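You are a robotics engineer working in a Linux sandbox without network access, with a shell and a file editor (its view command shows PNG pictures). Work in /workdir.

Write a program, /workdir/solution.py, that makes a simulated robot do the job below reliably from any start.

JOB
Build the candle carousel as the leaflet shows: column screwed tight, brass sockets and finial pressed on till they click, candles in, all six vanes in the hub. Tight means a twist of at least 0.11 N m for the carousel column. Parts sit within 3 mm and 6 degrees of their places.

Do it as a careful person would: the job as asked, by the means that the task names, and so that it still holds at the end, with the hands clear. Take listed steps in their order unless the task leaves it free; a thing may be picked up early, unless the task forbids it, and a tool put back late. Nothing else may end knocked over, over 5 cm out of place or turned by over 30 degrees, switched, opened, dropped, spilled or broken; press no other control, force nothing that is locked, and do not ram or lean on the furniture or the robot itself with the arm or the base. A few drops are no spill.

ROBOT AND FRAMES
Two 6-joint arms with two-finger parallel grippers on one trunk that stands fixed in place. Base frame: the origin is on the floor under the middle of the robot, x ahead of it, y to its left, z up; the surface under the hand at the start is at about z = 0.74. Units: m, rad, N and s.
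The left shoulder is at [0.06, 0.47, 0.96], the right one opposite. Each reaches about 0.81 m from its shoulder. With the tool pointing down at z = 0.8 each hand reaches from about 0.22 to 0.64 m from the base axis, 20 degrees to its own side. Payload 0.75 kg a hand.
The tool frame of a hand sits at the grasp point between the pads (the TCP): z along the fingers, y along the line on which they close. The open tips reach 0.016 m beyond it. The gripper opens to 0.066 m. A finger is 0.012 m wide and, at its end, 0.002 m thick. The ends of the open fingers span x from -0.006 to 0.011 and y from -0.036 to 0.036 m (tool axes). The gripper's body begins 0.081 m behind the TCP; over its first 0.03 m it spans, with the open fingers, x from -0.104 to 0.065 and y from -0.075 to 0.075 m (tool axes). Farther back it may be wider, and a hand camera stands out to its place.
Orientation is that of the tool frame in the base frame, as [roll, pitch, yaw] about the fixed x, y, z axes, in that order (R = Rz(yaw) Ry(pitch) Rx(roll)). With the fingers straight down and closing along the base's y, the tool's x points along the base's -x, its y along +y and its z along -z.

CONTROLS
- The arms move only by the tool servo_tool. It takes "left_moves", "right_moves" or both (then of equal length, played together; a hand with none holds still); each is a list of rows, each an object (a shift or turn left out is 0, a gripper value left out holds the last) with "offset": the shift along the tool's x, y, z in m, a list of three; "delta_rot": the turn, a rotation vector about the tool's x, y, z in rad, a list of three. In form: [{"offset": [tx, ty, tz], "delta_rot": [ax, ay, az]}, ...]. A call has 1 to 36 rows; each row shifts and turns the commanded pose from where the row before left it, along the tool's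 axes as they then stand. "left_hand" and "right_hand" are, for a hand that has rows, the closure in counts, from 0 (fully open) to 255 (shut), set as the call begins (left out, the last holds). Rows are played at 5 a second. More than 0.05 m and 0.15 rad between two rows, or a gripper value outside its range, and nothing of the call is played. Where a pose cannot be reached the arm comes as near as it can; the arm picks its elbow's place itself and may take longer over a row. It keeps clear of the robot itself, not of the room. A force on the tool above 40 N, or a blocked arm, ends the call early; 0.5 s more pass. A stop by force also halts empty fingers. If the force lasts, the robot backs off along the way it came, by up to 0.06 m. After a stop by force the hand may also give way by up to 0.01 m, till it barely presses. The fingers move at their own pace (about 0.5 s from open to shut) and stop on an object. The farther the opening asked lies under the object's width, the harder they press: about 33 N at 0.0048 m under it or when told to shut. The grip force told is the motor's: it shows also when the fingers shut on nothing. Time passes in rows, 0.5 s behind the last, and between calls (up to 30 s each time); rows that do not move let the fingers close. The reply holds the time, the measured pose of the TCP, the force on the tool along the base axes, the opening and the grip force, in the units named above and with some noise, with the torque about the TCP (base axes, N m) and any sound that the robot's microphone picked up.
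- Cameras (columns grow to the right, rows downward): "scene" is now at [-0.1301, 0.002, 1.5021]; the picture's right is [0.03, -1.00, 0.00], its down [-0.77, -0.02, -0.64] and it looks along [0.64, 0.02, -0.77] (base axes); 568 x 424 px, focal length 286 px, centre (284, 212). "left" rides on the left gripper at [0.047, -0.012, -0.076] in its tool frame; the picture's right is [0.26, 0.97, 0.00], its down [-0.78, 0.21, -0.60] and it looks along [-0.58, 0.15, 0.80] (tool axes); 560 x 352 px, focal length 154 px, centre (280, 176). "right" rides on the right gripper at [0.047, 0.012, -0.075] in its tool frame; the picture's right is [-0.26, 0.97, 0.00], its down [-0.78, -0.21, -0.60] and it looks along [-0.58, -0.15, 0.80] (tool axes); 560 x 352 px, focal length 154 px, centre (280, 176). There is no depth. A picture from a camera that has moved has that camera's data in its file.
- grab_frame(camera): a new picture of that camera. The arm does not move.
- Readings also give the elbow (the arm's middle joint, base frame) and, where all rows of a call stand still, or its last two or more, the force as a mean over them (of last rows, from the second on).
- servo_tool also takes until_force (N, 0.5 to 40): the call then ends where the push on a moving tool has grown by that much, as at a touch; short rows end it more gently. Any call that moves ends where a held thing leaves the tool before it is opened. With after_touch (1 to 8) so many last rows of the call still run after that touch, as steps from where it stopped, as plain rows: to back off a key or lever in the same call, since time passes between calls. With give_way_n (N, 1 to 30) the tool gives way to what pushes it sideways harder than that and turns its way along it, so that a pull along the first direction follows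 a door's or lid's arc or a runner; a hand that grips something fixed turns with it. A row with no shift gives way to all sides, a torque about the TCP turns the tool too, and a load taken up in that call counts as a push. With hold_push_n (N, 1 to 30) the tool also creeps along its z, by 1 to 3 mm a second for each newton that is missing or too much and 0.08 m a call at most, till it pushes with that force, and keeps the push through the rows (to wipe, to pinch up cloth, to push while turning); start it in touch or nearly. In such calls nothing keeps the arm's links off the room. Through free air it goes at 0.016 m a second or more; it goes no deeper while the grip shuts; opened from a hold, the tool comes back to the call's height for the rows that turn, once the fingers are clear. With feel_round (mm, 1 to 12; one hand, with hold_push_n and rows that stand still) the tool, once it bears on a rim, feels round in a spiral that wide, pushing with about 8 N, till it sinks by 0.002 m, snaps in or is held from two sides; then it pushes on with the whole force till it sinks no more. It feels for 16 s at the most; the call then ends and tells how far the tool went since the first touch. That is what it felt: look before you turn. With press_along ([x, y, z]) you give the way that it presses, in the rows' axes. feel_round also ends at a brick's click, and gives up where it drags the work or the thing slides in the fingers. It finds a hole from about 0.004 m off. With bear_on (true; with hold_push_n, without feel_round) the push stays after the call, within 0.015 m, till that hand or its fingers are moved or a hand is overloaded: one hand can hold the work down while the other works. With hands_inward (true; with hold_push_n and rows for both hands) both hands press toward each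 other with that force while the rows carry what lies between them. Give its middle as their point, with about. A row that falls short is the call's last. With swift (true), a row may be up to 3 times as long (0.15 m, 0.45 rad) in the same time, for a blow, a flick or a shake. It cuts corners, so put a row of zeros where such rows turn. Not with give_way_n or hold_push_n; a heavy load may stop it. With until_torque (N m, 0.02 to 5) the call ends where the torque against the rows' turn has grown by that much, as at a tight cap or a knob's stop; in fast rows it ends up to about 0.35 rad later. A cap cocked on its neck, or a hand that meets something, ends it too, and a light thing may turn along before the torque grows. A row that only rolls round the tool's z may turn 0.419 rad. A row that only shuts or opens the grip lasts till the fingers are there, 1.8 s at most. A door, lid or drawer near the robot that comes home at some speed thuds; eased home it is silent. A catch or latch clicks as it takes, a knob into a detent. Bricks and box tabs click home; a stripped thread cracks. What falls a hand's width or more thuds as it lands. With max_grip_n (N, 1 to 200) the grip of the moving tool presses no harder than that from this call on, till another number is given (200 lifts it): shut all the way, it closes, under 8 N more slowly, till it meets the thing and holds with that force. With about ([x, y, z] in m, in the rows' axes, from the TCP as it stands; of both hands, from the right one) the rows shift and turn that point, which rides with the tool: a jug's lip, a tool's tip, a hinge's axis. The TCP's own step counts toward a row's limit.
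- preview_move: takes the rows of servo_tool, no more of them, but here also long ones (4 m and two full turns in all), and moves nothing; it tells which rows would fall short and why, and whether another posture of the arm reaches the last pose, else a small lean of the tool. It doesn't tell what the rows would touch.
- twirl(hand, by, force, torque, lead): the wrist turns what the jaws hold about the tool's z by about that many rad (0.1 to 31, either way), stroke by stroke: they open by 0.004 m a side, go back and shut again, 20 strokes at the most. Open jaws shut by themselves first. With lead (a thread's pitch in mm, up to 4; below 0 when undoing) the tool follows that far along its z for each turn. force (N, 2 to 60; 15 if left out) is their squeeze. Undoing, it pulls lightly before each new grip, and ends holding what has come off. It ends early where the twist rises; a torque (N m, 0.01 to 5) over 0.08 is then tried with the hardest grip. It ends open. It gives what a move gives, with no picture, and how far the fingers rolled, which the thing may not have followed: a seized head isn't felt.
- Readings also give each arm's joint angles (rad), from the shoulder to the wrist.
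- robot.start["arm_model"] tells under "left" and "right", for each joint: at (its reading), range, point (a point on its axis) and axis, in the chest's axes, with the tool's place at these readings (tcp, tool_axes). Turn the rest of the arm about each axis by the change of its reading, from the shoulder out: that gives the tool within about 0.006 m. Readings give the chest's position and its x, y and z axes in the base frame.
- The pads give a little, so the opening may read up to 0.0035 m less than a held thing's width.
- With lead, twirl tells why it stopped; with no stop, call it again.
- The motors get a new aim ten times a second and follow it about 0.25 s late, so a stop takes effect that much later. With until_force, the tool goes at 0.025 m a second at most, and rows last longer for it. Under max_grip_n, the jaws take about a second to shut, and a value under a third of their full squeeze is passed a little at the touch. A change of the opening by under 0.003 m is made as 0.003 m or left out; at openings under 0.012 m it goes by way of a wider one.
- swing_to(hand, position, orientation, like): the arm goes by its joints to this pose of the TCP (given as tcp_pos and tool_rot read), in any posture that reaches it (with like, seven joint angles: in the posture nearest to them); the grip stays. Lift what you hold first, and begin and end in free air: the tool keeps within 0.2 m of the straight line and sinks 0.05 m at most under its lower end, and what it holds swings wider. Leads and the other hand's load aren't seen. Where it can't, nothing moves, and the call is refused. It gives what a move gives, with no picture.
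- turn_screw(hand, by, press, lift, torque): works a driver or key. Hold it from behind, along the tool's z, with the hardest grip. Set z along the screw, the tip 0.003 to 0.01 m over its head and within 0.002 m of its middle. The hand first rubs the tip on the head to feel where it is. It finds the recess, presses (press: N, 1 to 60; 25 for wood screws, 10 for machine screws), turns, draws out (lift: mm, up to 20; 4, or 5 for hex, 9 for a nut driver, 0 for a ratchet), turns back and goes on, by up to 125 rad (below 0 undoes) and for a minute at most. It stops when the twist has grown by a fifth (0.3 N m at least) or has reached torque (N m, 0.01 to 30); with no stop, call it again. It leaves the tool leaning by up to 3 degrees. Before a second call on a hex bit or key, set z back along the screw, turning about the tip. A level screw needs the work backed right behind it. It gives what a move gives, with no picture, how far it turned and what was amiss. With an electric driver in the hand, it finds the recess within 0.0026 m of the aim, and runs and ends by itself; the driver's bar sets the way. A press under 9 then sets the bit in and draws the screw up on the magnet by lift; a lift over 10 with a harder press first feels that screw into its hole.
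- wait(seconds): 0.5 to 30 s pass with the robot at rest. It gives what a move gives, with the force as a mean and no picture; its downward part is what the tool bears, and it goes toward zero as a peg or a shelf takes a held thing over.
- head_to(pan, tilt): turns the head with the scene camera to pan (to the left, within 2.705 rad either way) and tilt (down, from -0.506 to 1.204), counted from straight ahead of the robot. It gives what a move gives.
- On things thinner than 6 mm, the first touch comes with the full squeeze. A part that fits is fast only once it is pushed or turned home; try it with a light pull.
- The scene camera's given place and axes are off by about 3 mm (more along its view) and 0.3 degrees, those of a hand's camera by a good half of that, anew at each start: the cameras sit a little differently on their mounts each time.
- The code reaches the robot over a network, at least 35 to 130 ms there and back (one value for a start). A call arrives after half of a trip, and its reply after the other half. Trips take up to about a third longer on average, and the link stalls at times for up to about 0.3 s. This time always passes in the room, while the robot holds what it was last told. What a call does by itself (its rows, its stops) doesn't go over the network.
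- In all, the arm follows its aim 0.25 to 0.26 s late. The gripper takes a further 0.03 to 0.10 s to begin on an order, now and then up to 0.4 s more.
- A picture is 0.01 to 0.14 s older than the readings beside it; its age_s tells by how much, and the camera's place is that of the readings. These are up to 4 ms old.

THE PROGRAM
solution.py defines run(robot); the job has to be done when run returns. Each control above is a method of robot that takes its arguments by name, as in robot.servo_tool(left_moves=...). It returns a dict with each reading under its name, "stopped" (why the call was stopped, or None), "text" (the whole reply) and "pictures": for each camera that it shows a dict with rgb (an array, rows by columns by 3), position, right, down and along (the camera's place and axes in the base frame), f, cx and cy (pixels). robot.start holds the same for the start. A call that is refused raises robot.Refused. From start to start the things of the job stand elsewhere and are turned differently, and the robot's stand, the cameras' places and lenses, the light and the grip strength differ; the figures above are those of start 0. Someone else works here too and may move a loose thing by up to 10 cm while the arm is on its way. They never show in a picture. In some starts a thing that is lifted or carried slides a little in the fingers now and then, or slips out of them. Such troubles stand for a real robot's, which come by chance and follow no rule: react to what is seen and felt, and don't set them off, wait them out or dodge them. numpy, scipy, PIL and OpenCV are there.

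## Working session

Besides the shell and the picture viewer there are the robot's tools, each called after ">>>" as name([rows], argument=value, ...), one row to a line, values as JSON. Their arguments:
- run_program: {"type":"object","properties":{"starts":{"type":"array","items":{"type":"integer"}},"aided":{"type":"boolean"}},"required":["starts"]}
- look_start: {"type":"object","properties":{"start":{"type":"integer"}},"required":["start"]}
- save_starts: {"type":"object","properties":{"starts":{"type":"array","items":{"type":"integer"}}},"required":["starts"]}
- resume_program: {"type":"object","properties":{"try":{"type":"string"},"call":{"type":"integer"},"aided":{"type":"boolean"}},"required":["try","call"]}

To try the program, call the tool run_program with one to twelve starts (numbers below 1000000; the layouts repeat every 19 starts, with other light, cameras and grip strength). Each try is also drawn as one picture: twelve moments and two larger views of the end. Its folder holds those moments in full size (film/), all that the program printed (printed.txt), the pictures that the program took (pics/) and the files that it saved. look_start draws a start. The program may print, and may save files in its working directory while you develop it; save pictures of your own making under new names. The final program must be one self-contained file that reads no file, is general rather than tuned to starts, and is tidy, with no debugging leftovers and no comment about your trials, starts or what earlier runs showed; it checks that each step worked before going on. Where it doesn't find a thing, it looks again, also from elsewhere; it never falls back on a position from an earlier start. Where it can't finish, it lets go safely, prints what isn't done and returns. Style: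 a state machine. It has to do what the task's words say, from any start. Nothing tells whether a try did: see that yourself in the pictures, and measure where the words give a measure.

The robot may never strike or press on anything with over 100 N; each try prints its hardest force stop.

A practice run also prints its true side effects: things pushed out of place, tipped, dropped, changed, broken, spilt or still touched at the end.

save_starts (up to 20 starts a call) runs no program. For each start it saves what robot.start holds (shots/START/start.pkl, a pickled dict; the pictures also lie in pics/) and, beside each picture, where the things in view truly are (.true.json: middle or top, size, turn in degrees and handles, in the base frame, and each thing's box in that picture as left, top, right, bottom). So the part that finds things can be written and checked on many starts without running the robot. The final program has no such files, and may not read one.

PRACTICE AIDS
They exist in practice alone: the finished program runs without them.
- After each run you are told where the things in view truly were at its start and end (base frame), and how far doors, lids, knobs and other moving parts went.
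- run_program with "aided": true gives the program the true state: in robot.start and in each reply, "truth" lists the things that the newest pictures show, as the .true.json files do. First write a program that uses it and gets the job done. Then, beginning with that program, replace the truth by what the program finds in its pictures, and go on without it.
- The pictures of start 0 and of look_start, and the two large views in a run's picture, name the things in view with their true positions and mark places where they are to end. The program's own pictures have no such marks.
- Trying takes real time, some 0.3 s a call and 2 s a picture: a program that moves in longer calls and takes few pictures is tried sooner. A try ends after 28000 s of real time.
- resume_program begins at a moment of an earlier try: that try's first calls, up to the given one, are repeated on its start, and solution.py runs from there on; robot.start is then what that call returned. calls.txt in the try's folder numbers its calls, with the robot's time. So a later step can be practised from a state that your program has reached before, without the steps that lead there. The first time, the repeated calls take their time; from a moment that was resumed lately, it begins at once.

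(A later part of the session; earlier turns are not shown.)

```bash
cd /workdir; ls dev; wc -l dev/m*.py
```

```text
__pycache__
ba.py
bak
base.py
build.sh
data
dry.sh
ds.py
dv.py
e1.py
e2.py
e3.py
e4.py
e5.py
e6.py
e7.py
ed.py
fc.py
final.py
go.sh
hooks.py
lg.sh
lib.py
m1_kin.py
m2_cal.py
m3_shape.py
m4_world.py
m5_parts.py
m6_arm.py
m7_way.py
m8_find.py
m9_plan.py
ma_bench.py
mb_job.py
mk.sh
mk6.py
mkcal.py
mon.sh
old
old.py
p1.py
p10.py
p2.py
p3.py
p4.py
p5.py
p6.py
p7.py
p8.py
p9.py
pk.py
plot.py
rec.py
rp.py
s1.py
sheet.py
sol.sh
st.py
t1.py
t2.py
t3.py
t4.py
t5.py
t6.py
t_042.py
t_K.py
t_a.py
t_audit.py
t_brush.py
t_c1.py
t_c2.py
t_c3.py
t_cal.py
t_cal2.py
t_cal3.py
t_cal4.py
t_cal5.py
t_cal6.py
t_col.py
t_col2.py
t_col3.py
t_col4.py
t_col5.py
t_det0.py
t_det1.py
t_dim1.py
t_dim2.py
t_dim3.py
t_dim4.py
t_dim5.py
t_end.py
t_err.py
t_ev.py
t_fing.py
t_fit.py
t_fric.py
t_grip.py
t_hard.py
t_held.py
t_hit.py
t_ik.py
t_lag.py
t_leaf.py
t_lev.py
t_map.py
t_mat.py
t_mount.py
t_ortho.py
t_plan.py
t_rest.py
t_route.py
t_route2.py
t_scene0.py
t_scene1.py
t_servo.py
t_servo10.py
t_servo11.py
t_servo12.py
t_servo13.py
t_servo2.py
t_servo3.py
t_servo4.py
t_servo5.py
t_servo6.py
t_servo7.py
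t_servo8.py
t_servo9.py
t_site.py
t_stat.py
t_steps.py
t_x.py
tr.py
v.py
vv.py
x1.py
   215 dev/m1_kin.py
   179 dev/m2_cal.py
   275 dev/m3_shape.py
    44 dev/m4_world.py
   112 dev/m5_parts.py
   231 dev/m6_arm.py
   158 dev/m7_way.py
   326 dev/m8_find.py
   251 dev/m9_plan.py
   234 dev/ma_bench.py
   597 dev/mb_job.py
    12 dev/mk6.py
     9 dev/mkcal.py
  2643 total
```

```bash
cd /workdir/dev; cat m8_find.py
```

```text
# ----------------------------------------------------------- finding things

class Palette:
    """Tells materials apart by tone: log brightness, redness and blueness against the mat's."""

    TONES = {'green': ((-0.1, -0.03, -0.01), (0.17, 0.04, 0.03)), 'wood': ((-0.25, 0.36, -0.05), (0.38, 0.075, 0.08)),
             'dark': ((-1.1, 0.32, 0.28), (0.33, 0.075, 0.06)), 'red': ((-1.42, 1.33, 1.16), (0.35, 0.33, 0.26)),
             'brass': ((-0.44, 0.34, -0.6), (0.6, 0.13, 0.27)), 'cream': ((0.56, 0.03, 0.1), (0.15, 0.055, 0.055)),
             'table': ((0.0, 0.23, 0.02), (0.23, 0.06, 0.05)), 'other': ((-1.0, 0.0, 0.2), (1.8, 0.5, 0.5))}
    NAMES = list(TONES)[:6]
    SHEAR = np.array([[1, 0, 0], [0.11, 1, 0], [0, 0.7, 1]], np.float32)

    def __init__(self):
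        self.cast, self.ground = {}, None

    @staticmethod
    def tones(view):
        rgb = cv2.GaussianBlur(view.rgb.astype(np.float32), (0, 0), 0.6)
        r, g, b = (np.log(rgb + 10) - 0.3 * np.log(280 - rgb)).transpose(2, 0, 1)
        return np.dstack([g, r - g, b - g])

    def ground_tones(self, view, tones, half):
        pixel, depth = view.project(apply(self.ground, box(*np.linspace(-half, half, 40).T, (0,))))
        return sample(tones, pixel[view.sees(pixel, depth)])

    def balance(self, views, ground):
        """Learn each camera's colour cast from its pictures of the mat, which lies at a pose."""
        self.ground = ground
        for camera in {view.camera for view in views}:
            tones = np.vstack([self.ground_tones(v, self.tones(v), 0.9 * MAT_HALF) for v in views if v.camera == camera])
            self.cast[camera] = np.median(tones[:, 1:], 0)
        for view in views:
            view.cache.pop('materials', None)

    def materials(self, view):
        """Each pixel's likelihood (0 to 255) of showing each material."""
        if 'materials' not in view.cache:
            tones = self.tones(view)
            ground = self.ground_tones(view, tones, MAT_HALF + 0.04)
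            level = np.percentile(ground[:, 0] if len(ground) > 40 else tones[np.isinf(view.near), 0], 60)
            tones = (tones - np.r_[level, self.cast[view.camera]].astype(np.float32)) @ self.SHEAR.T
            odds = np.dstack([(1 + np.square((tones - mean) / spread) @ np.ones(3, np.float32) / 6) ** -4.5 / spread.prod()
                              for mean, spread in np.array(list(self.TONES.values()), np.float32)])
            view.cache['materials'] = (255 * odds[..., :6] / odds.sum(-1, keepdims=True)).astype(np.uint8)
        return view.cache['materials']

    def agreement(self, views, points, known=()):
        """How well the views agree that each point is of each material (0 to 1), leaving known things aside."""
        points = points.astype(np.float32)
        total, weight = np.zeros((len(points), 6), np.float32), np.full((len(points), 6), 0.03, np.float32)
        for view in views:
            local = (points - view.eye.astype(np.float32)) @ view.T[:3, :3].astype(np.float32)
            pixel = local[:, :2] * (np.float32(view.f) / np.maximum(local[:, 2:], 1e-3)) + view.centre.astype(np.float32)
            seen = np.flatnonzero(view.sees(pixel, local[:, 2]))
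            free = np.ones((6,) + view.near.shape, np.uint8)
            for thing in known:
                for piece, name in zip(thing.shape.pieces, thing.shape.materials):
                    corners, depth = view.project(apply(thing.T, piece))
                    if name and depth.min() > 0.01:
                        outline, layer = cv2.convexHull(np.rint(corners).astype(np.int32)), free[self.NAMES.index(name)]
                        cv2.polylines(cv2.fillConvexPoly(layer, outline, 0), [outline], True, 0, 3)
            u, v = np.rint(pixel[seen]).astype(int).T
            worth = (view.f / 700) ** 2 / np.maximum(np.square(local[seen]).sum(1, keepdims=True), 0.03)
            total[seen] += sample(self.materials(view), pixel[seen]) * free[:, v, u].T * worth
            weight[seen] += (155 + 100 * free[:, v, u].T) * worth
        return np.square(total / weight)


class Volume:
    """For each cell of a box, how well the views agree that it holds each material."""

    def __init__(self, palette, views, low, high, step, known=()):
        self.low, self.step = np.asarray(low, float), step
        size = np.rint((np.asarray(high) - self.low) / step).astype(int) + 1
        self.cells = (np.indices(size).reshape(3, -1).T * step + self.low).astype(np.float32)
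        self.table = palette.agreement(views, self.cells, known).reshape(*size, 6)

    def near(self, shape, T, margin):
        near = np.flatnonzero(np.all(abs(self.cells - apply(T, shape.middle)) < shape.radius + margin, 1))
        return near[shape.depth_outside(apply(inv(T), self.cells[near])) < margin]

    def match(self, shape, poses):
        """How much more of the shape's materials there is just inside it than just outside."""
        points, names, weights = shape.probes
        index = np.rint((apply(poses, points) - self.low) / self.step).astype(int)
        cells = np.ravel_multi_index(np.moveaxis(index, -1, 0), self.table.shape[:3], mode='clip')
        return self.table.reshape(-1, 6)[cells, [Palette.NAMES.index(name) for name in names]] @ weights


def best_views(views, points, count):
    """The views that show some points in most detail."""
    worth = [np.mean(view.sees(*view.project(points)) * (view.f / norm(points - view.eye)) ** 2) for view in views]
    return [views[k] for k in np.argsort(worth)[::-1][:count] if worth[k] > 0]


class Silhouettes:
    """Cut-outs of the views around one place, to compare with a shape's silhouettes."""

    def __init__(self, palette, views, shape, centre, others, reach):
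        self.shape, self.size = shape, int(np.clip(2 * reach / 0.0009, 60, 130))
        self.names = sorted(set(filter(None, shape.materials)))
        size, layers, lenses, tiles = self.size, [Palette.NAMES.index(name) for name in self.names], [], []
        for view in views:
            T, f = pose(view.eye, arc(EZ, unit(centre - view.eye))), size / 2 * norm(centre - view.eye) / reach
            lenses.append(np.array([[f, 0, size / 2, 0], [0, f, size / 2, 0], [0, 0, 1, 0]]) @ inv(T))
            rays = np.dstack([*(np.indices((size, size))[::-1] - size / 2) / f, np.ones((size, size))])
            pixel, depth = view.project(apply(T, rays * norm(centre - view.eye)))
            colour = [sample(smoothed(view, 0.6), pixel + step) for step in ((-.8, 0), (.8, 0), (0, -.8), (0, .8))]
            edges = edge_strength(*colour[:2]) ** 2 + edge_strength(*colour[2:]) ** 2
            tiles.append((*sample(palette.materials(view), pixel).transpose(2, 0, 1)[layers] / 255,
                          edges / (edges + 0.25 ** 2), view.sees(pixel, depth)))
        *shown, edges, seen = np.swapaxes(tiles, 0, 1)
        self.lenses, self.canvas = np.array(lenses), np.zeros(np.shape(shown), np.uint8)
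        for other, T in others:
            self.draw([(self.names.index(name), self.pixels(piece, T[None])[0])
                       for piece, name in zip(other.pieces, other.materials) if name in self.names])
        weight = seen * (self.canvas == 0)
        shown = shown - np.sum(shown * weight, (2, 3), keepdims=True) / (weight.sum((2, 3), keepdims=True) + 1)
        self.image = np.stack([shown * weight, edges * weight, weight], -1).astype(np.float32).reshape(-1, size, 3)

    def pixels(self, corners, poses):
        p = np.c_[corners, np.ones(len(corners))] @ np.swapaxes(self.lenses @ poses[:, None], -1, -2)
        return np.clip(8 * p[..., :2] / np.maximum(p[..., 2:], 0.01), -9999, 9999).astype(np.int32, order='C')

    def draw(self, pieces):
        for layer, outlines in pieces:
            for tile, corners in zip(self.canvas[layer], outlines):
                cv2.fillConvexPoly(tile, cv2.convexHull(corners), 1, cv2.LINE_8, 3)

    def match(self, poses):
        """How well the pictures show the shape's materials over its silhouettes and edges around them (0 to 1)."""
        pieces = [(self.names.index(name), self.pixels(piece[::1 + len(piece) // 48], poses))
                  for piece, name in zip(self.shape.pieces, self.shape.materials) if name]
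        scores, whole = [], np.sum(self.image[..., 0] ** 2) + 1e-6
        for k in range(len(poses)):
            self.canvas[:] = 0
            self.draw([(layer, outlines[k]) for layer, outlines in pieces])
            mask = self.canvas.reshape(-1, self.size)
            shown, _, weight, _ = cv2.mean(self.image, mask)
            _, edges, rim, _ = cv2.mean(self.image, mask - cv2.erode(mask, None))
            scores.append(0.6 * shown * np.sqrt(cv2.countNonZero(mask) / (weight + 1e-6) / whole) + 0.4 * edges / (rim + 0.05))
        return np.array(scores)


def climb(poses, judge, centre, spread, rng, counts, trials):
    """Improve many poses by trial, going on with fewer and fewer of the best. `judge` mends and scores them."""
    poses, scores = judge(poses)
    for k, count in enumerate(counts):
        keep = np.argsort(-scores)[:count]
        poses, scores = poses[keep], scores[keep]
        for _ in range(max(1, trials // len(keep))):
            change = rng.normal(size=(len(keep), 6)) * (rng.random((len(keep), 6)) < 0.5) * spread * 0.35 ** (k / len(counts))
            middle = apply(poses, centre)
            tried, tried_scores = judge(pose(middle + change[:, :3], change[:, 3:]) @ shift(-middle) @ poses)
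            better = tried_scores > scores
            poses[better], scores[better] = tried[better], tried_scores[better]
    return poses[np.argsort(-scores)]


def distinct(shape, poses, angle):
    """The first of each group of poses that are turned alike."""
    keys = poses[:, :3, 2]
    if shape.order:
        spin = shape.order * np.arctan2(poses[:, 1, 0], poses[:, 0, 0])
        keys = np.c_[keys, np.cos(spin) / shape.order, np.sin(spin) / shape.order]
    kept = []
    while len(poses):
        kept.append(poses[0])
        apart = norm(keys - keys[0]) > angle
        poses, keys = poses[apart], keys[apart]
    return np.array(kept)


def find_level(palette, views, shape, guess, reach, spin, rng):
    """A fit for a big level thing, within a reach (x, y) and a turn of a guess."""
    corners, margin = apply(guess, shape.corners), np.r_[np.add(reach, 0.05), 0]
    volume = Volume(palette, views, corners.min(0) - margin, corners.max(0) + margin, 0.007 + 0.015 * shape.radius)
    fits = []
    for x, y, yaw in rng.uniform(-1, 1, (4, 3, 1500)) * np.r_[reach, spin][:, None]:
        T = climb(guess @ shift(x, y, 0) @ turn(2, yaw), lambda poses: (poses, volume.match(shape, poses)),
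                  np.zeros(3), np.array([0.03, 0.03, 0, 0, 0, min(spin, 0.06)]), rng, [100, 30, 10], 500)[0]
        fits.append(refine(shape, T, views, reach=(10, 8, 6, 4, 3, 2, 1.5), spread=(0.02, 0.02, 1e-4, 1e-4, 1e-4, 0.1)))
        fits[-1].worth = fits[-1].score + volume.match(shape, T[None])[0]
    return max(fits, key=lambda fit: fit.worth)


def turn_to_pins(palette, views, T):
    """The foot's pose, turned about its axis to where the brass of its pins shows."""
    brass = palette.agreement(views, apply(T, ring(62, 22, 180) / 1000))[:, Palette.NAMES.index('brass')]
    brass = ndimage.gaussian_filter1d(np.sqrt(brass).reshape(4, -1).sum(0), 1.0, mode='wrap')
    return T @ turn(2, brass.argmax() * np.pi / 90 - np.pi / 4)


def find_held(shape, held, lens, down):
    """A fit for a part between the fingers (tool's frame), which may have slid, most likely downward, or pivoted there.
    The highlights on brass can look like a pivot, so those light parts are taken to slide only."""
    def fit_from(T):
        spread = (0.0005, 0.0001, 0.0005, 0.003, 0.003, 0.003) if shiny else (0.001, 0.0001, 0.001, 0.003, 0.02, 0.003)
        return refine(shape, T, [lens], reach=(4, 3, 2, 1.5, 1.2), spread=spread)

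    def worth(fit):
        slide = apply(fit.T @ inv(held), pads) - pads
        return fit.score - 10 * abs(slide @ down) - 35 * norm(np.cross(slide, down)) - 0.2 * norm(rotvec(fit.T @ inv(held)))

    shiny, pads, down = shape.materials[0] == 'brass', Gripper.TIP - 0.004 * EZ, unit(down * [1, 0, 1])
    pivots = shift(pads) @ turn(1, np.radians(np.outer((-1, 1), (3, 6, 10, 14, 18, 24, 30)).ravel())) @ shift(-pads)
    slides = shift(box((-0.006, -0.003, 0, 0.002, 0.004, 0.006, 0.009), (-0.003, 0, 0.003), (0,)) @ [down, np.cross(down, EY), EY])
    best, margin = fit_from(held), 0.04 if shape.radius > 0.03 else 0.14
    for _ in range(3):
        other = max(map(fit_from, (slides if shiny else np.vstack([pivots, slides])) @ best.T), key=worth)
        if worth(other) < worth(best) + margin:
            break
        best, margin = other, 0.02
    return best


def credible(shape):
    """The worth from which a fit counts as a part. Big shapes are less often matched by chance."""
    return 0.78 if shape.radius > 0.045 else 0.9


class Search:
    """Looks for parts that lie about within a box."""

    def __init__(self, palette, views, mat, known, low, high, rng):
        self.palette, self.views, self.mat, self.rng = palette, views, mat, rng
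        self.volume, self.known = Volume(palette, views, low, high, 0.003, known), []
        self.foot = next(thing.middle[:2] for thing in known if thing.kind == 'foot')
        for thing in known:
            self.explain(thing.shape, thing.T)

    def explain(self, shape, T):
        self.volume.table.reshape(-1, 6)[self.volume.near(shape, T, 0.005)] = 0
        self.known.append((shape, T))

    def grounded(self, shape, poses, float_up_to):
        points = apply(poses, shape.skin[::len(shape.skin) // 150 + 1])
        gap = np.min(heights(self.mat.T, points) - FOOT_HEIGHT * (norm(points[..., :2] - self.foot) < FOOT_RADIUS), 1)
        lift = np.clip(gap, 0, float_up_to)
        return shift(0, 0, lift - gap) @ poses

    def guesses(self, shape, cells, counts):
        """Poses in which the shape might rest with its main material at the cells, the likeliest first."""
        def judge(poses):
            poses = self.grounded(shape, poses, 0)
            return poses, self.volume.match(shape, poses)

        rng, hull = self.rng, ConvexHull(shape.corners)
        a, b, c = np.moveaxis(shape.corners[hull.simplices], 1, 0)
        area = norm(np.cross(b - a, c - a))
        down = hull.equations[rng.choice(len(area), len(cells), p=area / area.sum()), :3]
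        down[::8] = -EZ
        poses = turn(2, rng.uniform(0, 2 * np.pi, len(cells))) @ laid(down)
        points, names, weights = shape.probes
        inner = rng.choice(points[(weights > 0) & (names == shape.materials[0])], len(cells))
        poses = shift(cells - np.einsum('nij,nj->ni', poses[:, :3, :3], inner)) @ poses
        spread = np.array([0.007, 0.007, 0, 0, 0, 0.007 / shape.radius + 0.07])
        return climb(poses, judge, shape.middle, spread, rng, counts, 3000)

    def leads(self, shape):
        """Cells of one place after another where the part may be, the likeliest first."""
        volume = self.volume
        for _ in range(30):
            mass = volume.table[..., Palette.NAMES.index(shape.materials[0])].astype(float)
            mass = np.maximum(mass - ndimage.uniform_filter(mass, (25, 25, 1)), 0).ravel() ** 2 + 1e-12
            if mass.max() < 0.002:
                return
            best = self.guesses(shape, volume.cells[self.rng.choice(len(mass), 6000, p=mass / mass.sum())], [2000, 1000, 300])[0]
            near = volume.near(shape, best, 0.012)
            if len(near):
                yield volume.cells[self.rng.choice(near, 1500, p=mass[near] / mass[near].sum())]
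                volume.table.reshape(-1, 6)[near] *= 0.55

    def find(self, kinds, seeds=()):
        """Fits for as many of these kinds of part (all of one material) as can be seen."""
        wanted, found, doubtful = list(kinds), [], []

        def accept(fit, least):
            surface = apply(fit.T, SHAPES[fit.kind].skin)
            apart = all(np.mean(shape.depth_outside(apply(inv(T), surface)) < 0.001) < 0.35 for shape, T in self.known)
            if fit.kind in wanted and fit.worth > least and apart:
                wanted.remove(fit.kind)
                found.append(fit)
                self.explain(SHAPES[fit.kind], fit.T)

        for kind, T in seeds:
            if self.volume.match(SHAPES[kind], T[None])[0] > 0.08:
                accept(self.fit(kind, T[None], ()), 1.1)
        for cells in itertools.islice(self.leads(SHAPES[kinds[0]]), len(wanted) + 8 if wanted else 0):
            fits = [self.fit(kind, self.guesses(SHAPES[kind], cells, [1000, 700, 500, 500])) for kind in sorted(set(kinds))]
            doubtful.append(max(fits, key=lambda fit: fit.worth))
            accept(doubtful[-1], 1.15)
            if not wanted:
                break
        for fit in sorted(doubtful, key=lambda fit: -fit.worth):
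            accept(fit, credible(SHAPES[fit.kind]) + 0.02)
        return found

    def fit(self, kind, poses, counts=(30, 20, 12, 8, 6)):
        """The pose near some rough ones that the pictures bear out best."""
        def likely(poses):
            return silhouettes.match(poses) - 3 * (apply(poses, shape.middle)[:, 2] - centre[2]) - 0.03 * (poses[:, 2, 2] < -0.7)

        def judge(poses):
            poses = self.grounded(shape, poses, 0.016)
            return poses, likely(poses)

        shape, widths = SHAPES[kind], (3, 2.5, 2, 1.5, 1.2)
        centre, reach = apply(poses[0], shape.middle), 1.25 * shape.radius + 0.01
        poses = distinct(shape, poses[norm(apply(poses, shape.middle) - centre) < shape.radius], 0.15)[:100]
        views = best_views(self.views, apply(poses[0], shape.probes[0]), 9)
        near = [(other, T) for other, T in self.known if other.depth_outside(apply(inv(T), centre)) < reach + 0.03]
        silhouettes = Silhouettes(self.palette, views, shape, centre, near, reach)
        spread = np.repeat([0.003, 0.08 + 0.003 / shape.radius], 3)
        upright = shift(centre - shape.middle) @ turn(2, np.arange(6) * 0.17)
        upright = climb(upright, judge, shape.middle, spread * [1, 1, 1, 0, 0, 1], self.rng, (6, 3, 2), 24)[0]
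        poses = distinct(shape, climb(poses, judge, shape.middle, spread, self.rng, counts, 130), 0.06)[:4]
        fits = [refine(shape, T, views, near, reach=widths) for T in poses]
        for T in [max(fits, key=lambda fit: fit.score).T, upright]:
            down = shape.rests[np.argmin(shape.rests @ T[2, :3])]
            T = self.grounded(shape, turned(T, arc(T[:3, :3] @ down, -EZ), apply(T, shape.middle))[None], 0.016)[0]
            fits.append(refine(shape, T, views, near, reach=widths, spread=(0.01, 0.01, 0.01, 0.01, 0.01, 0.2)))
        for fit, cover in zip(fits, likely(np.array([fit.T for fit in fits]))):
            fit.kind, fit.worth = kind, fit.score + cover
        return max(fits, key=lambda fit: fit.worth + 0.02 * (fit in fits[len(poses):]))
```

```bash
cd /workdir/dev; cat ma_bench.py
```

```text
# ------------------------------------------------------ the things in view

FAMILIES = (('hub',), ('candle',), ('vane',), ('column',), ('socket', 'finial'))
UPRIGHT = (0.004, 0.004, 0.001, 0.003, 0.003, 0.1)


class Bench:
    """What is known of the things on the table, and the looking that keeps it so."""

    def __init__(self, body, rng):
        self.body, self.rng, self.palette = body, rng, Palette()
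        self.mat, self.fixtures, self.loose = None, [], []
        self.parts = carousel(np.eye(4))
        self.foot, self.built, self.begun = self.parts[0], self.parts[:1], set()

    def things(self, without=None):
        return [thing for thing in self.fixtures + self.built + self.loose if thing is not without]

    def space(self, without=None):
        return Space(self.body.gripper, self.mat, self.things(without))

    def around(self, thing, riders=()):
        """The shapes and poses of the other things near one."""
        return [(other.shape, other.T) for other in self.things(thing) if other not in riders
                and other.shape.depth_outside(apply(inv(other.T), thing.middle)) < thing.shape.radius + 0.1]

    def free_slots(self):
        return [part for part in self.parts if part not in self.built]

    def missing(self):
        """The kinds of the parts whose whereabouts are not known."""
        kinds = collections.Counter(part.kind for part in self.parts)
        kinds.subtract(thing.kind for thing in self.built + self.loose)
        return list(kinds.elements())

    def look_over(self, space, centre, half, count):
        """Pictures by both hands of a stretch of the table, given in the mat's frame."""
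        low, high = np.maximum(centre - half, (-0.21, -0.48)), np.minimum(centre + half, (0.26, 0.58))
        spots = box(*(np.arange(a, b + 0.001, 0.03) for a, b in zip(low, high)), (0,))
        views = []
        for arm in sorted(self.body.arms.values(), key=lambda arm: arm is not self.body.busy):
            own = spots[spots[:, 1] * arm.chain.side < 0.12]
            if len(own) > 0.3 * len(spots):
                postures = lookouts(arm, space, apply(self.mat.T, own), count, self.rng, self.mat.T[2, 3] + 0.12)
                views += self.body.look_from(arm, postures, space)
        return views

    def survey(self):
        """Find the mat, calibrate the arms on pictures of it, and find what stands and lies there."""
        body, level = self.body, TABLE_HEIGHT + MAT_THICKNESS
        scene = View('scene', body.robot.grab_frame(camera='scene')['pictures']['scene'])
        mat = self.mat = Thing('mat', self.find_mat(scene, level))
        pixels = np.stack(np.meshgrid(*map(np.arange, scene.near.shape[::-1])), -1)
        scene.near[apply(inv(mat.T), scene.on_level(pixels, TABLE_HEIGHT))[..., 0] < -0.23] = 0
        racks = Thing('racks', np.eye(4), mat)
        self.fixtures = [racks, Thing('other kit', np.eye(4), mat), Thing('trunk', np.eye(4))]
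        likely = [Thing('leaflet', shift(0.16, y, -MAT_THICKNESS), mat) for y in (-0.15, 0.15)] \
            + [Thing('candle', T, mat) for T in RACK_PLACES['candle']]
        views = self.look_over(Space(body.gripper, mat, self.fixtures + likely), np.zeros(2), 1.0, 14)
        body.rig.calibrate([scene] + views)
        mat.place = levelled(refine(mat.shape, mat.T, views, reach=(12, 9, 7, 5, 4, 3, 2), spread=(0.02, 0.05)).T, level)
        self.palette.balance([scene] + views, mat.T)
        self.find_foot(views)
        polish(body.rig, [scene] + views, [[mat, racks], [self.foot]])
        for arm in body.arms.values():
            arm.goal = arm.q
        guess = mat.T @ shift(0.23, 0, -MAT_THICKNESS)
        fit = find_level(self.palette, [scene] + views, SHAPES['leaflet'], guess, (0.1, 0.35), 0.3, self.rng)
        self.fixtures.append(Thing('leaflet', fit.T))
        self.search(views, np.zeros(2), 1.0)

    def find_mat(self, scene, level):
        """The mat's pose. Its colour is taken from one stretch ahead of the robot after another."""
        fits = []
        for x, y in ((0.44, 0.0), (0.52, 0.1), (0.48, -0.12)):
            T = shift(x, y, level)
            for reach in ((0.15, 0.3), (0.06, 0.15)):
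                self.palette.balance([scene], T)
                T = find_level(self.palette, [scene], SHAPES['mat'], T, reach, 0.15, self.rng).T
            fits.append(self.fit_mat(T, [scene], (3, 2, 1.5)))
        return max(fits, key=lambda fit: fit.score).T

    @staticmethod
    def fit_mat(T, views, reach):
        return refine(SHAPES['mat'], T, views, (), [(SHAPES['racks'], np.eye(4))], reach, (0.02, 0.02, 1e-4, 1e-4, 1e-4, 0.05))

    def find_foot(self, views):
        fit = find_level(self.palette, views, self.foot.shape, self.mat.T, (0.2, 0.35), 0, self.rng)
        T = turn_to_pins(self.palette, views, fit.T)
        self.foot.place = levelled(alike(T, self.foot.T, 4), self.mat.T[2, 3])

    def searcher(self, views, centre, half, without=None):
        low, high = np.maximum(centre - half, (-0.24, -0.6)), np.minimum(centre + half, (0.29, 0.58))
        corners = apply(self.mat.T, box(*zip(low, high), (-0.009, 0.051)))
        return Search(self.palette, views, self.mat, self.things(without), corners.min(0), corners.max(0), self.rng)

    def search(self, views, centre, half):
        """Look for the missing parts within a stretch of the table."""
        search = self.searcher(views, centre, half)
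        for family in FAMILIES:
            kinds = [kind for kind in self.missing() if kind in family]
            if kinds:
                seeds = [(kinds[0], self.mat.T @ T) for T in RACK_PLACES.get(kinds[0], ())]
                fits = search.find(kinds, seeds)
                for fit in fits:
                    self.enter(Thing(fit.kind, fit.T))
                log('found', [(fit.kind, round(fit.worth, 2)) for fit in fits], 'of', len(kinds))  #dev

    def enter(self, thing):
        """List a part that has been found: as built if it stands in a slot, else as loose."""
        slot = next((slot for slot in self.parts if slot.kind == thing.kind and norm(slot.middle - thing.middle) < 0.007
                     and angle_between(slot.T[:3, 2], thing.T[:3, 2]) < 0.3), None)
        if slot is None:
            self.loose.append(thing)
        while slot and slot not in self.built:
            self.built.append(slot)
            slot = slot.host

    def seek(self, place, half, count):
        """Take new pictures around a place, and look in them for the missing parts."""
        centre = apply(inv(self.mat.T), place)[:2]
        views = self.look_over(self.space(), centre, half, count)
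        self.refit_mat(views)
        self.search(views, centre, half + 0.05)

    def refit_mat(self, views):
        """Follow the mat, with all that lies on it, if it has been shifted."""
        fit = self.fit_mat(self.mat.T, views, (16, 12, 9, 6, 4, 3, 2, 1.5))
        if fit.score < 0.45:
            far = find_level(self.palette, views, self.mat.shape, self.mat.T, (0.08, 0.08), 0.15, self.rng)
            fit = max(fit, self.fit_mat(far.T, views, (9, 6, 4, 3, 2, 1.5)), key=lambda other: other.score + 0.04 * (other is fit))
        log('mat', round(fit.score, 2), round(fit.seen), change(self.mat.T, fit.T, self.foot.shape))  #dev
        T = levelled(fit.T, self.mat.T[2, 3])
        if fit.score > 0.33 and norm(apply(T, self.mat.shape.corners) - apply(self.mat.T, self.mat.shape.corners)).max() > 0.004:
            for thing in self.loose + [self.foot]:
                if np.all(abs(apply(inv(self.mat.T), thing.middle)[:2]) < MAT_HALF):
                    thing.place = T @ inv(self.mat.T) @ thing.T
            self.mat.place = T

    def refit(self, thing, views):
        """Bring a loose part's pose up to date from close pictures; false if they do not show it there."""
        if thing is self.foot:
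            return self.refit_built(thing, views)
        search = self.searcher(views, apply(inv(self.mat.T), thing.middle)[:2], thing.shape.radius + 0.035, thing)
        fits = [search.fit(thing.kind, thing.T[None], ())]
        if fits[0].worth < 1.3 or thing.shape.radius < 0.03:
            fits += [search.fit(thing.kind, search.guesses(thing.shape, cells, [1000, 700, 500, 500]))
                     for cells in itertools.islice(search.leads(thing.shape), 1)]
        fit = max(fits, key=lambda fit: fit.worth + 0.02 * (fit is fits[0]))
        log('refit', thing.kind, [round(f.worth, 2) for f in fits], change(thing.T, fit.T, thing.shape))  #dev
        note('refit', views, [(thing.shape, fit.T)])  #dev
        if fit.worth < credible(thing.shape):
            return False
        thing.place = alike(fit.T, thing.T, thing.shape.order)
        return True

    def fit_built(self, part, views, guesses=None):
        """The best fit for a part of the carousel from some guesses; by default, from where it should be."""
        sockets = [other for other in self.built if other.host is part and other.kind == 'socket']
        others, riders = self.around(part, sockets), [(socket.shape, socket.place) for socket in sockets]
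        return max((refine(part.shape, T, views, others, riders, (5, 4, 3, 2, 1.5, 1.2), UPRIGHT)
                    for T in ([part.T] if guesses is None else guesses)), key=lambda fit: fit.score * min(fit.seen, 60))

    def shows(self, slot, views):
        """Whether pictures show a part in a slot. Where they leave doubt, what was thought before holds."""
        fit = self.fit_built(slot, views)
        log('audit', slot.kind, slot in self.built, round(fit.score, 2), round(fit.seen), change(slot.T, fit.T, slot.shape), truth(slot))  #dev
        if slot in self.built:
            return fit.score > 0.27 or fit.seen < 30
        return fit.score > 0.42 and fit.seen > 30 and norm(fit.T[:3, 3] - slot.T[:3, 3]) < 0.004

    def refit_built(self, part, views):
        """Bring the carousel's pose up to date from close pictures of one of its parts.
        False if they do not show the part, or if it may have turned from one slot to the next."""
        self.foot.place = levelled(self.foot.T, self.mat.T[2, 3])
        guesses = part.T @ turn(2, {'hub': np.linspace(-0.45, 0.45, 7), 'foot': [0, -0.1, 0.1]}.get(part.kind, [0]))
        fit = self.fit_built(part, views, guesses)
        if fit.score < 0.5:
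            fit = self.fit_built(part, views, [fit.T, *np.vstack(shift(ring(0.006, 0, 6))[:, None] @ guesses)])
        log('built', part.kind, round(fit.score, 2), round(fit.seen), change(part.T, fit.T, part.shape), truth(Thing(part.kind, fit.T)))  #dev
        note('built', views, [(part.shape, fit.T)])  #dev
        if fit.score < 0.35 or fit.seen < 15:
            return False
        spin = spin_toward(part.T, fit.T) if part.shape.order else 0.0
        self.foot.place = shift(fit.T[:3, 3] - part.T[:3, 3]) @ self.foot.T
        part.place = part.place @ turn(2, spin)
        return abs(spin) < 0.3 or not any(other.host is part for other in self.built)

    def follow_spin(self, hub, view):
        """Bring the hub's turn up to date from one close picture."""
        fit = self.fit_built(hub, [view], hub.T @ turn(2, [0, -0.1, 0.1]))
        log('spin', round(fit.score, 2), round(fit.seen), change(hub.T, fit.T, hub.shape), truth(Thing('hub', fit.T)))  #dev
        if fit.score > 0.4 and fit.seen > 20:
            hub.place = hub.place @ turn(2, spin_toward(hub.T, fit.T))

    def align(self, slot, views):
        """Turn the hub so that slots like this one line up with a vane that is seen on it."""
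        host = slot.host
        axis = [(part.shape, part.T) for part in self.built if part.kind in ('column', 'hub')]
        fit = max((refine(slot.shape, T, views, axis, reach=(6, 4, 2.5, 1.5), spread=UPRIGHT)
                   for T in host.T @ turn(2, np.arange(48) * np.pi / 24) @ slot.place), key=lambda fit: fit.score * min(fit.seen, 60))
        seen, due = (np.arctan2(*apply(inv(host.T) @ T, slot.shape.middle)[1::-1]) for T in (fit.T, slot.T))
        log('align', slot.kind, round(fit.score, 2), round(fit.seen), deg(wrap(seen - due, 2 * np.pi / host.shape.order)))  #dev
        if fit.score > 0.38:
            host.place = host.place @ turn(2, wrap(seen - due, 2 * np.pi / host.shape.order))

    def refind_carousel(self):
        """Look for the carousel anew, with the turn of its foot and its hub, and see what is on it."""
        space, centre = self.space(), self.foot.middle
        arm = self.body.busy or min(self.body.arms.values(), key=lambda arm: norm(arm.chain.shoulder - centre))
        targets = np.vstack([centre + ring(0.1, 0, 8)] + [part.middle for part in self.built])
        self.audit(self.body.look_from(arm, lookouts(arm, space, targets, 6, self.rng, centre[2] + 0.1, 0.028), space))

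    def audit(self, views):
        self.refit_mat(views)
        before = self.foot.T
        self.find_foot(views)
        fit = self.fit_built(self.foot, views, [before, *self.foot.T @ turn(2, np.linspace(-0.27, 0.27, 7))])
        self.foot.place = levelled(fit.T, self.mat.T[2, 3])
        log('built', 'foot', round(fit.score, 2), round(fit.seen), change(before, fit.T, self.foot.shape), truth(self.foot))  #dev
        self.begun |= {part.kind for part in self.built + self.free_slots()[:1]}
        slots = [slot for slot in self.parts[1:] if slot.kind in self.begun]
        for slot in {slot.kind: slot for slot in slots}.values():
            if slot.kind == 'hub':
                self.refit_built(slot, views)
            elif slot.kind == 'vane':
                self.align(slot, views)
        there = [self.foot]
        for slot in reversed(slots):
            if slot in there or self.shows(slot, views):
                there += [slot, slot.host]
        self.built = [part for part in self.parts if part in there]
        note('audit', views, [(part.shape, part.T) for part in self.built])  #dev
```

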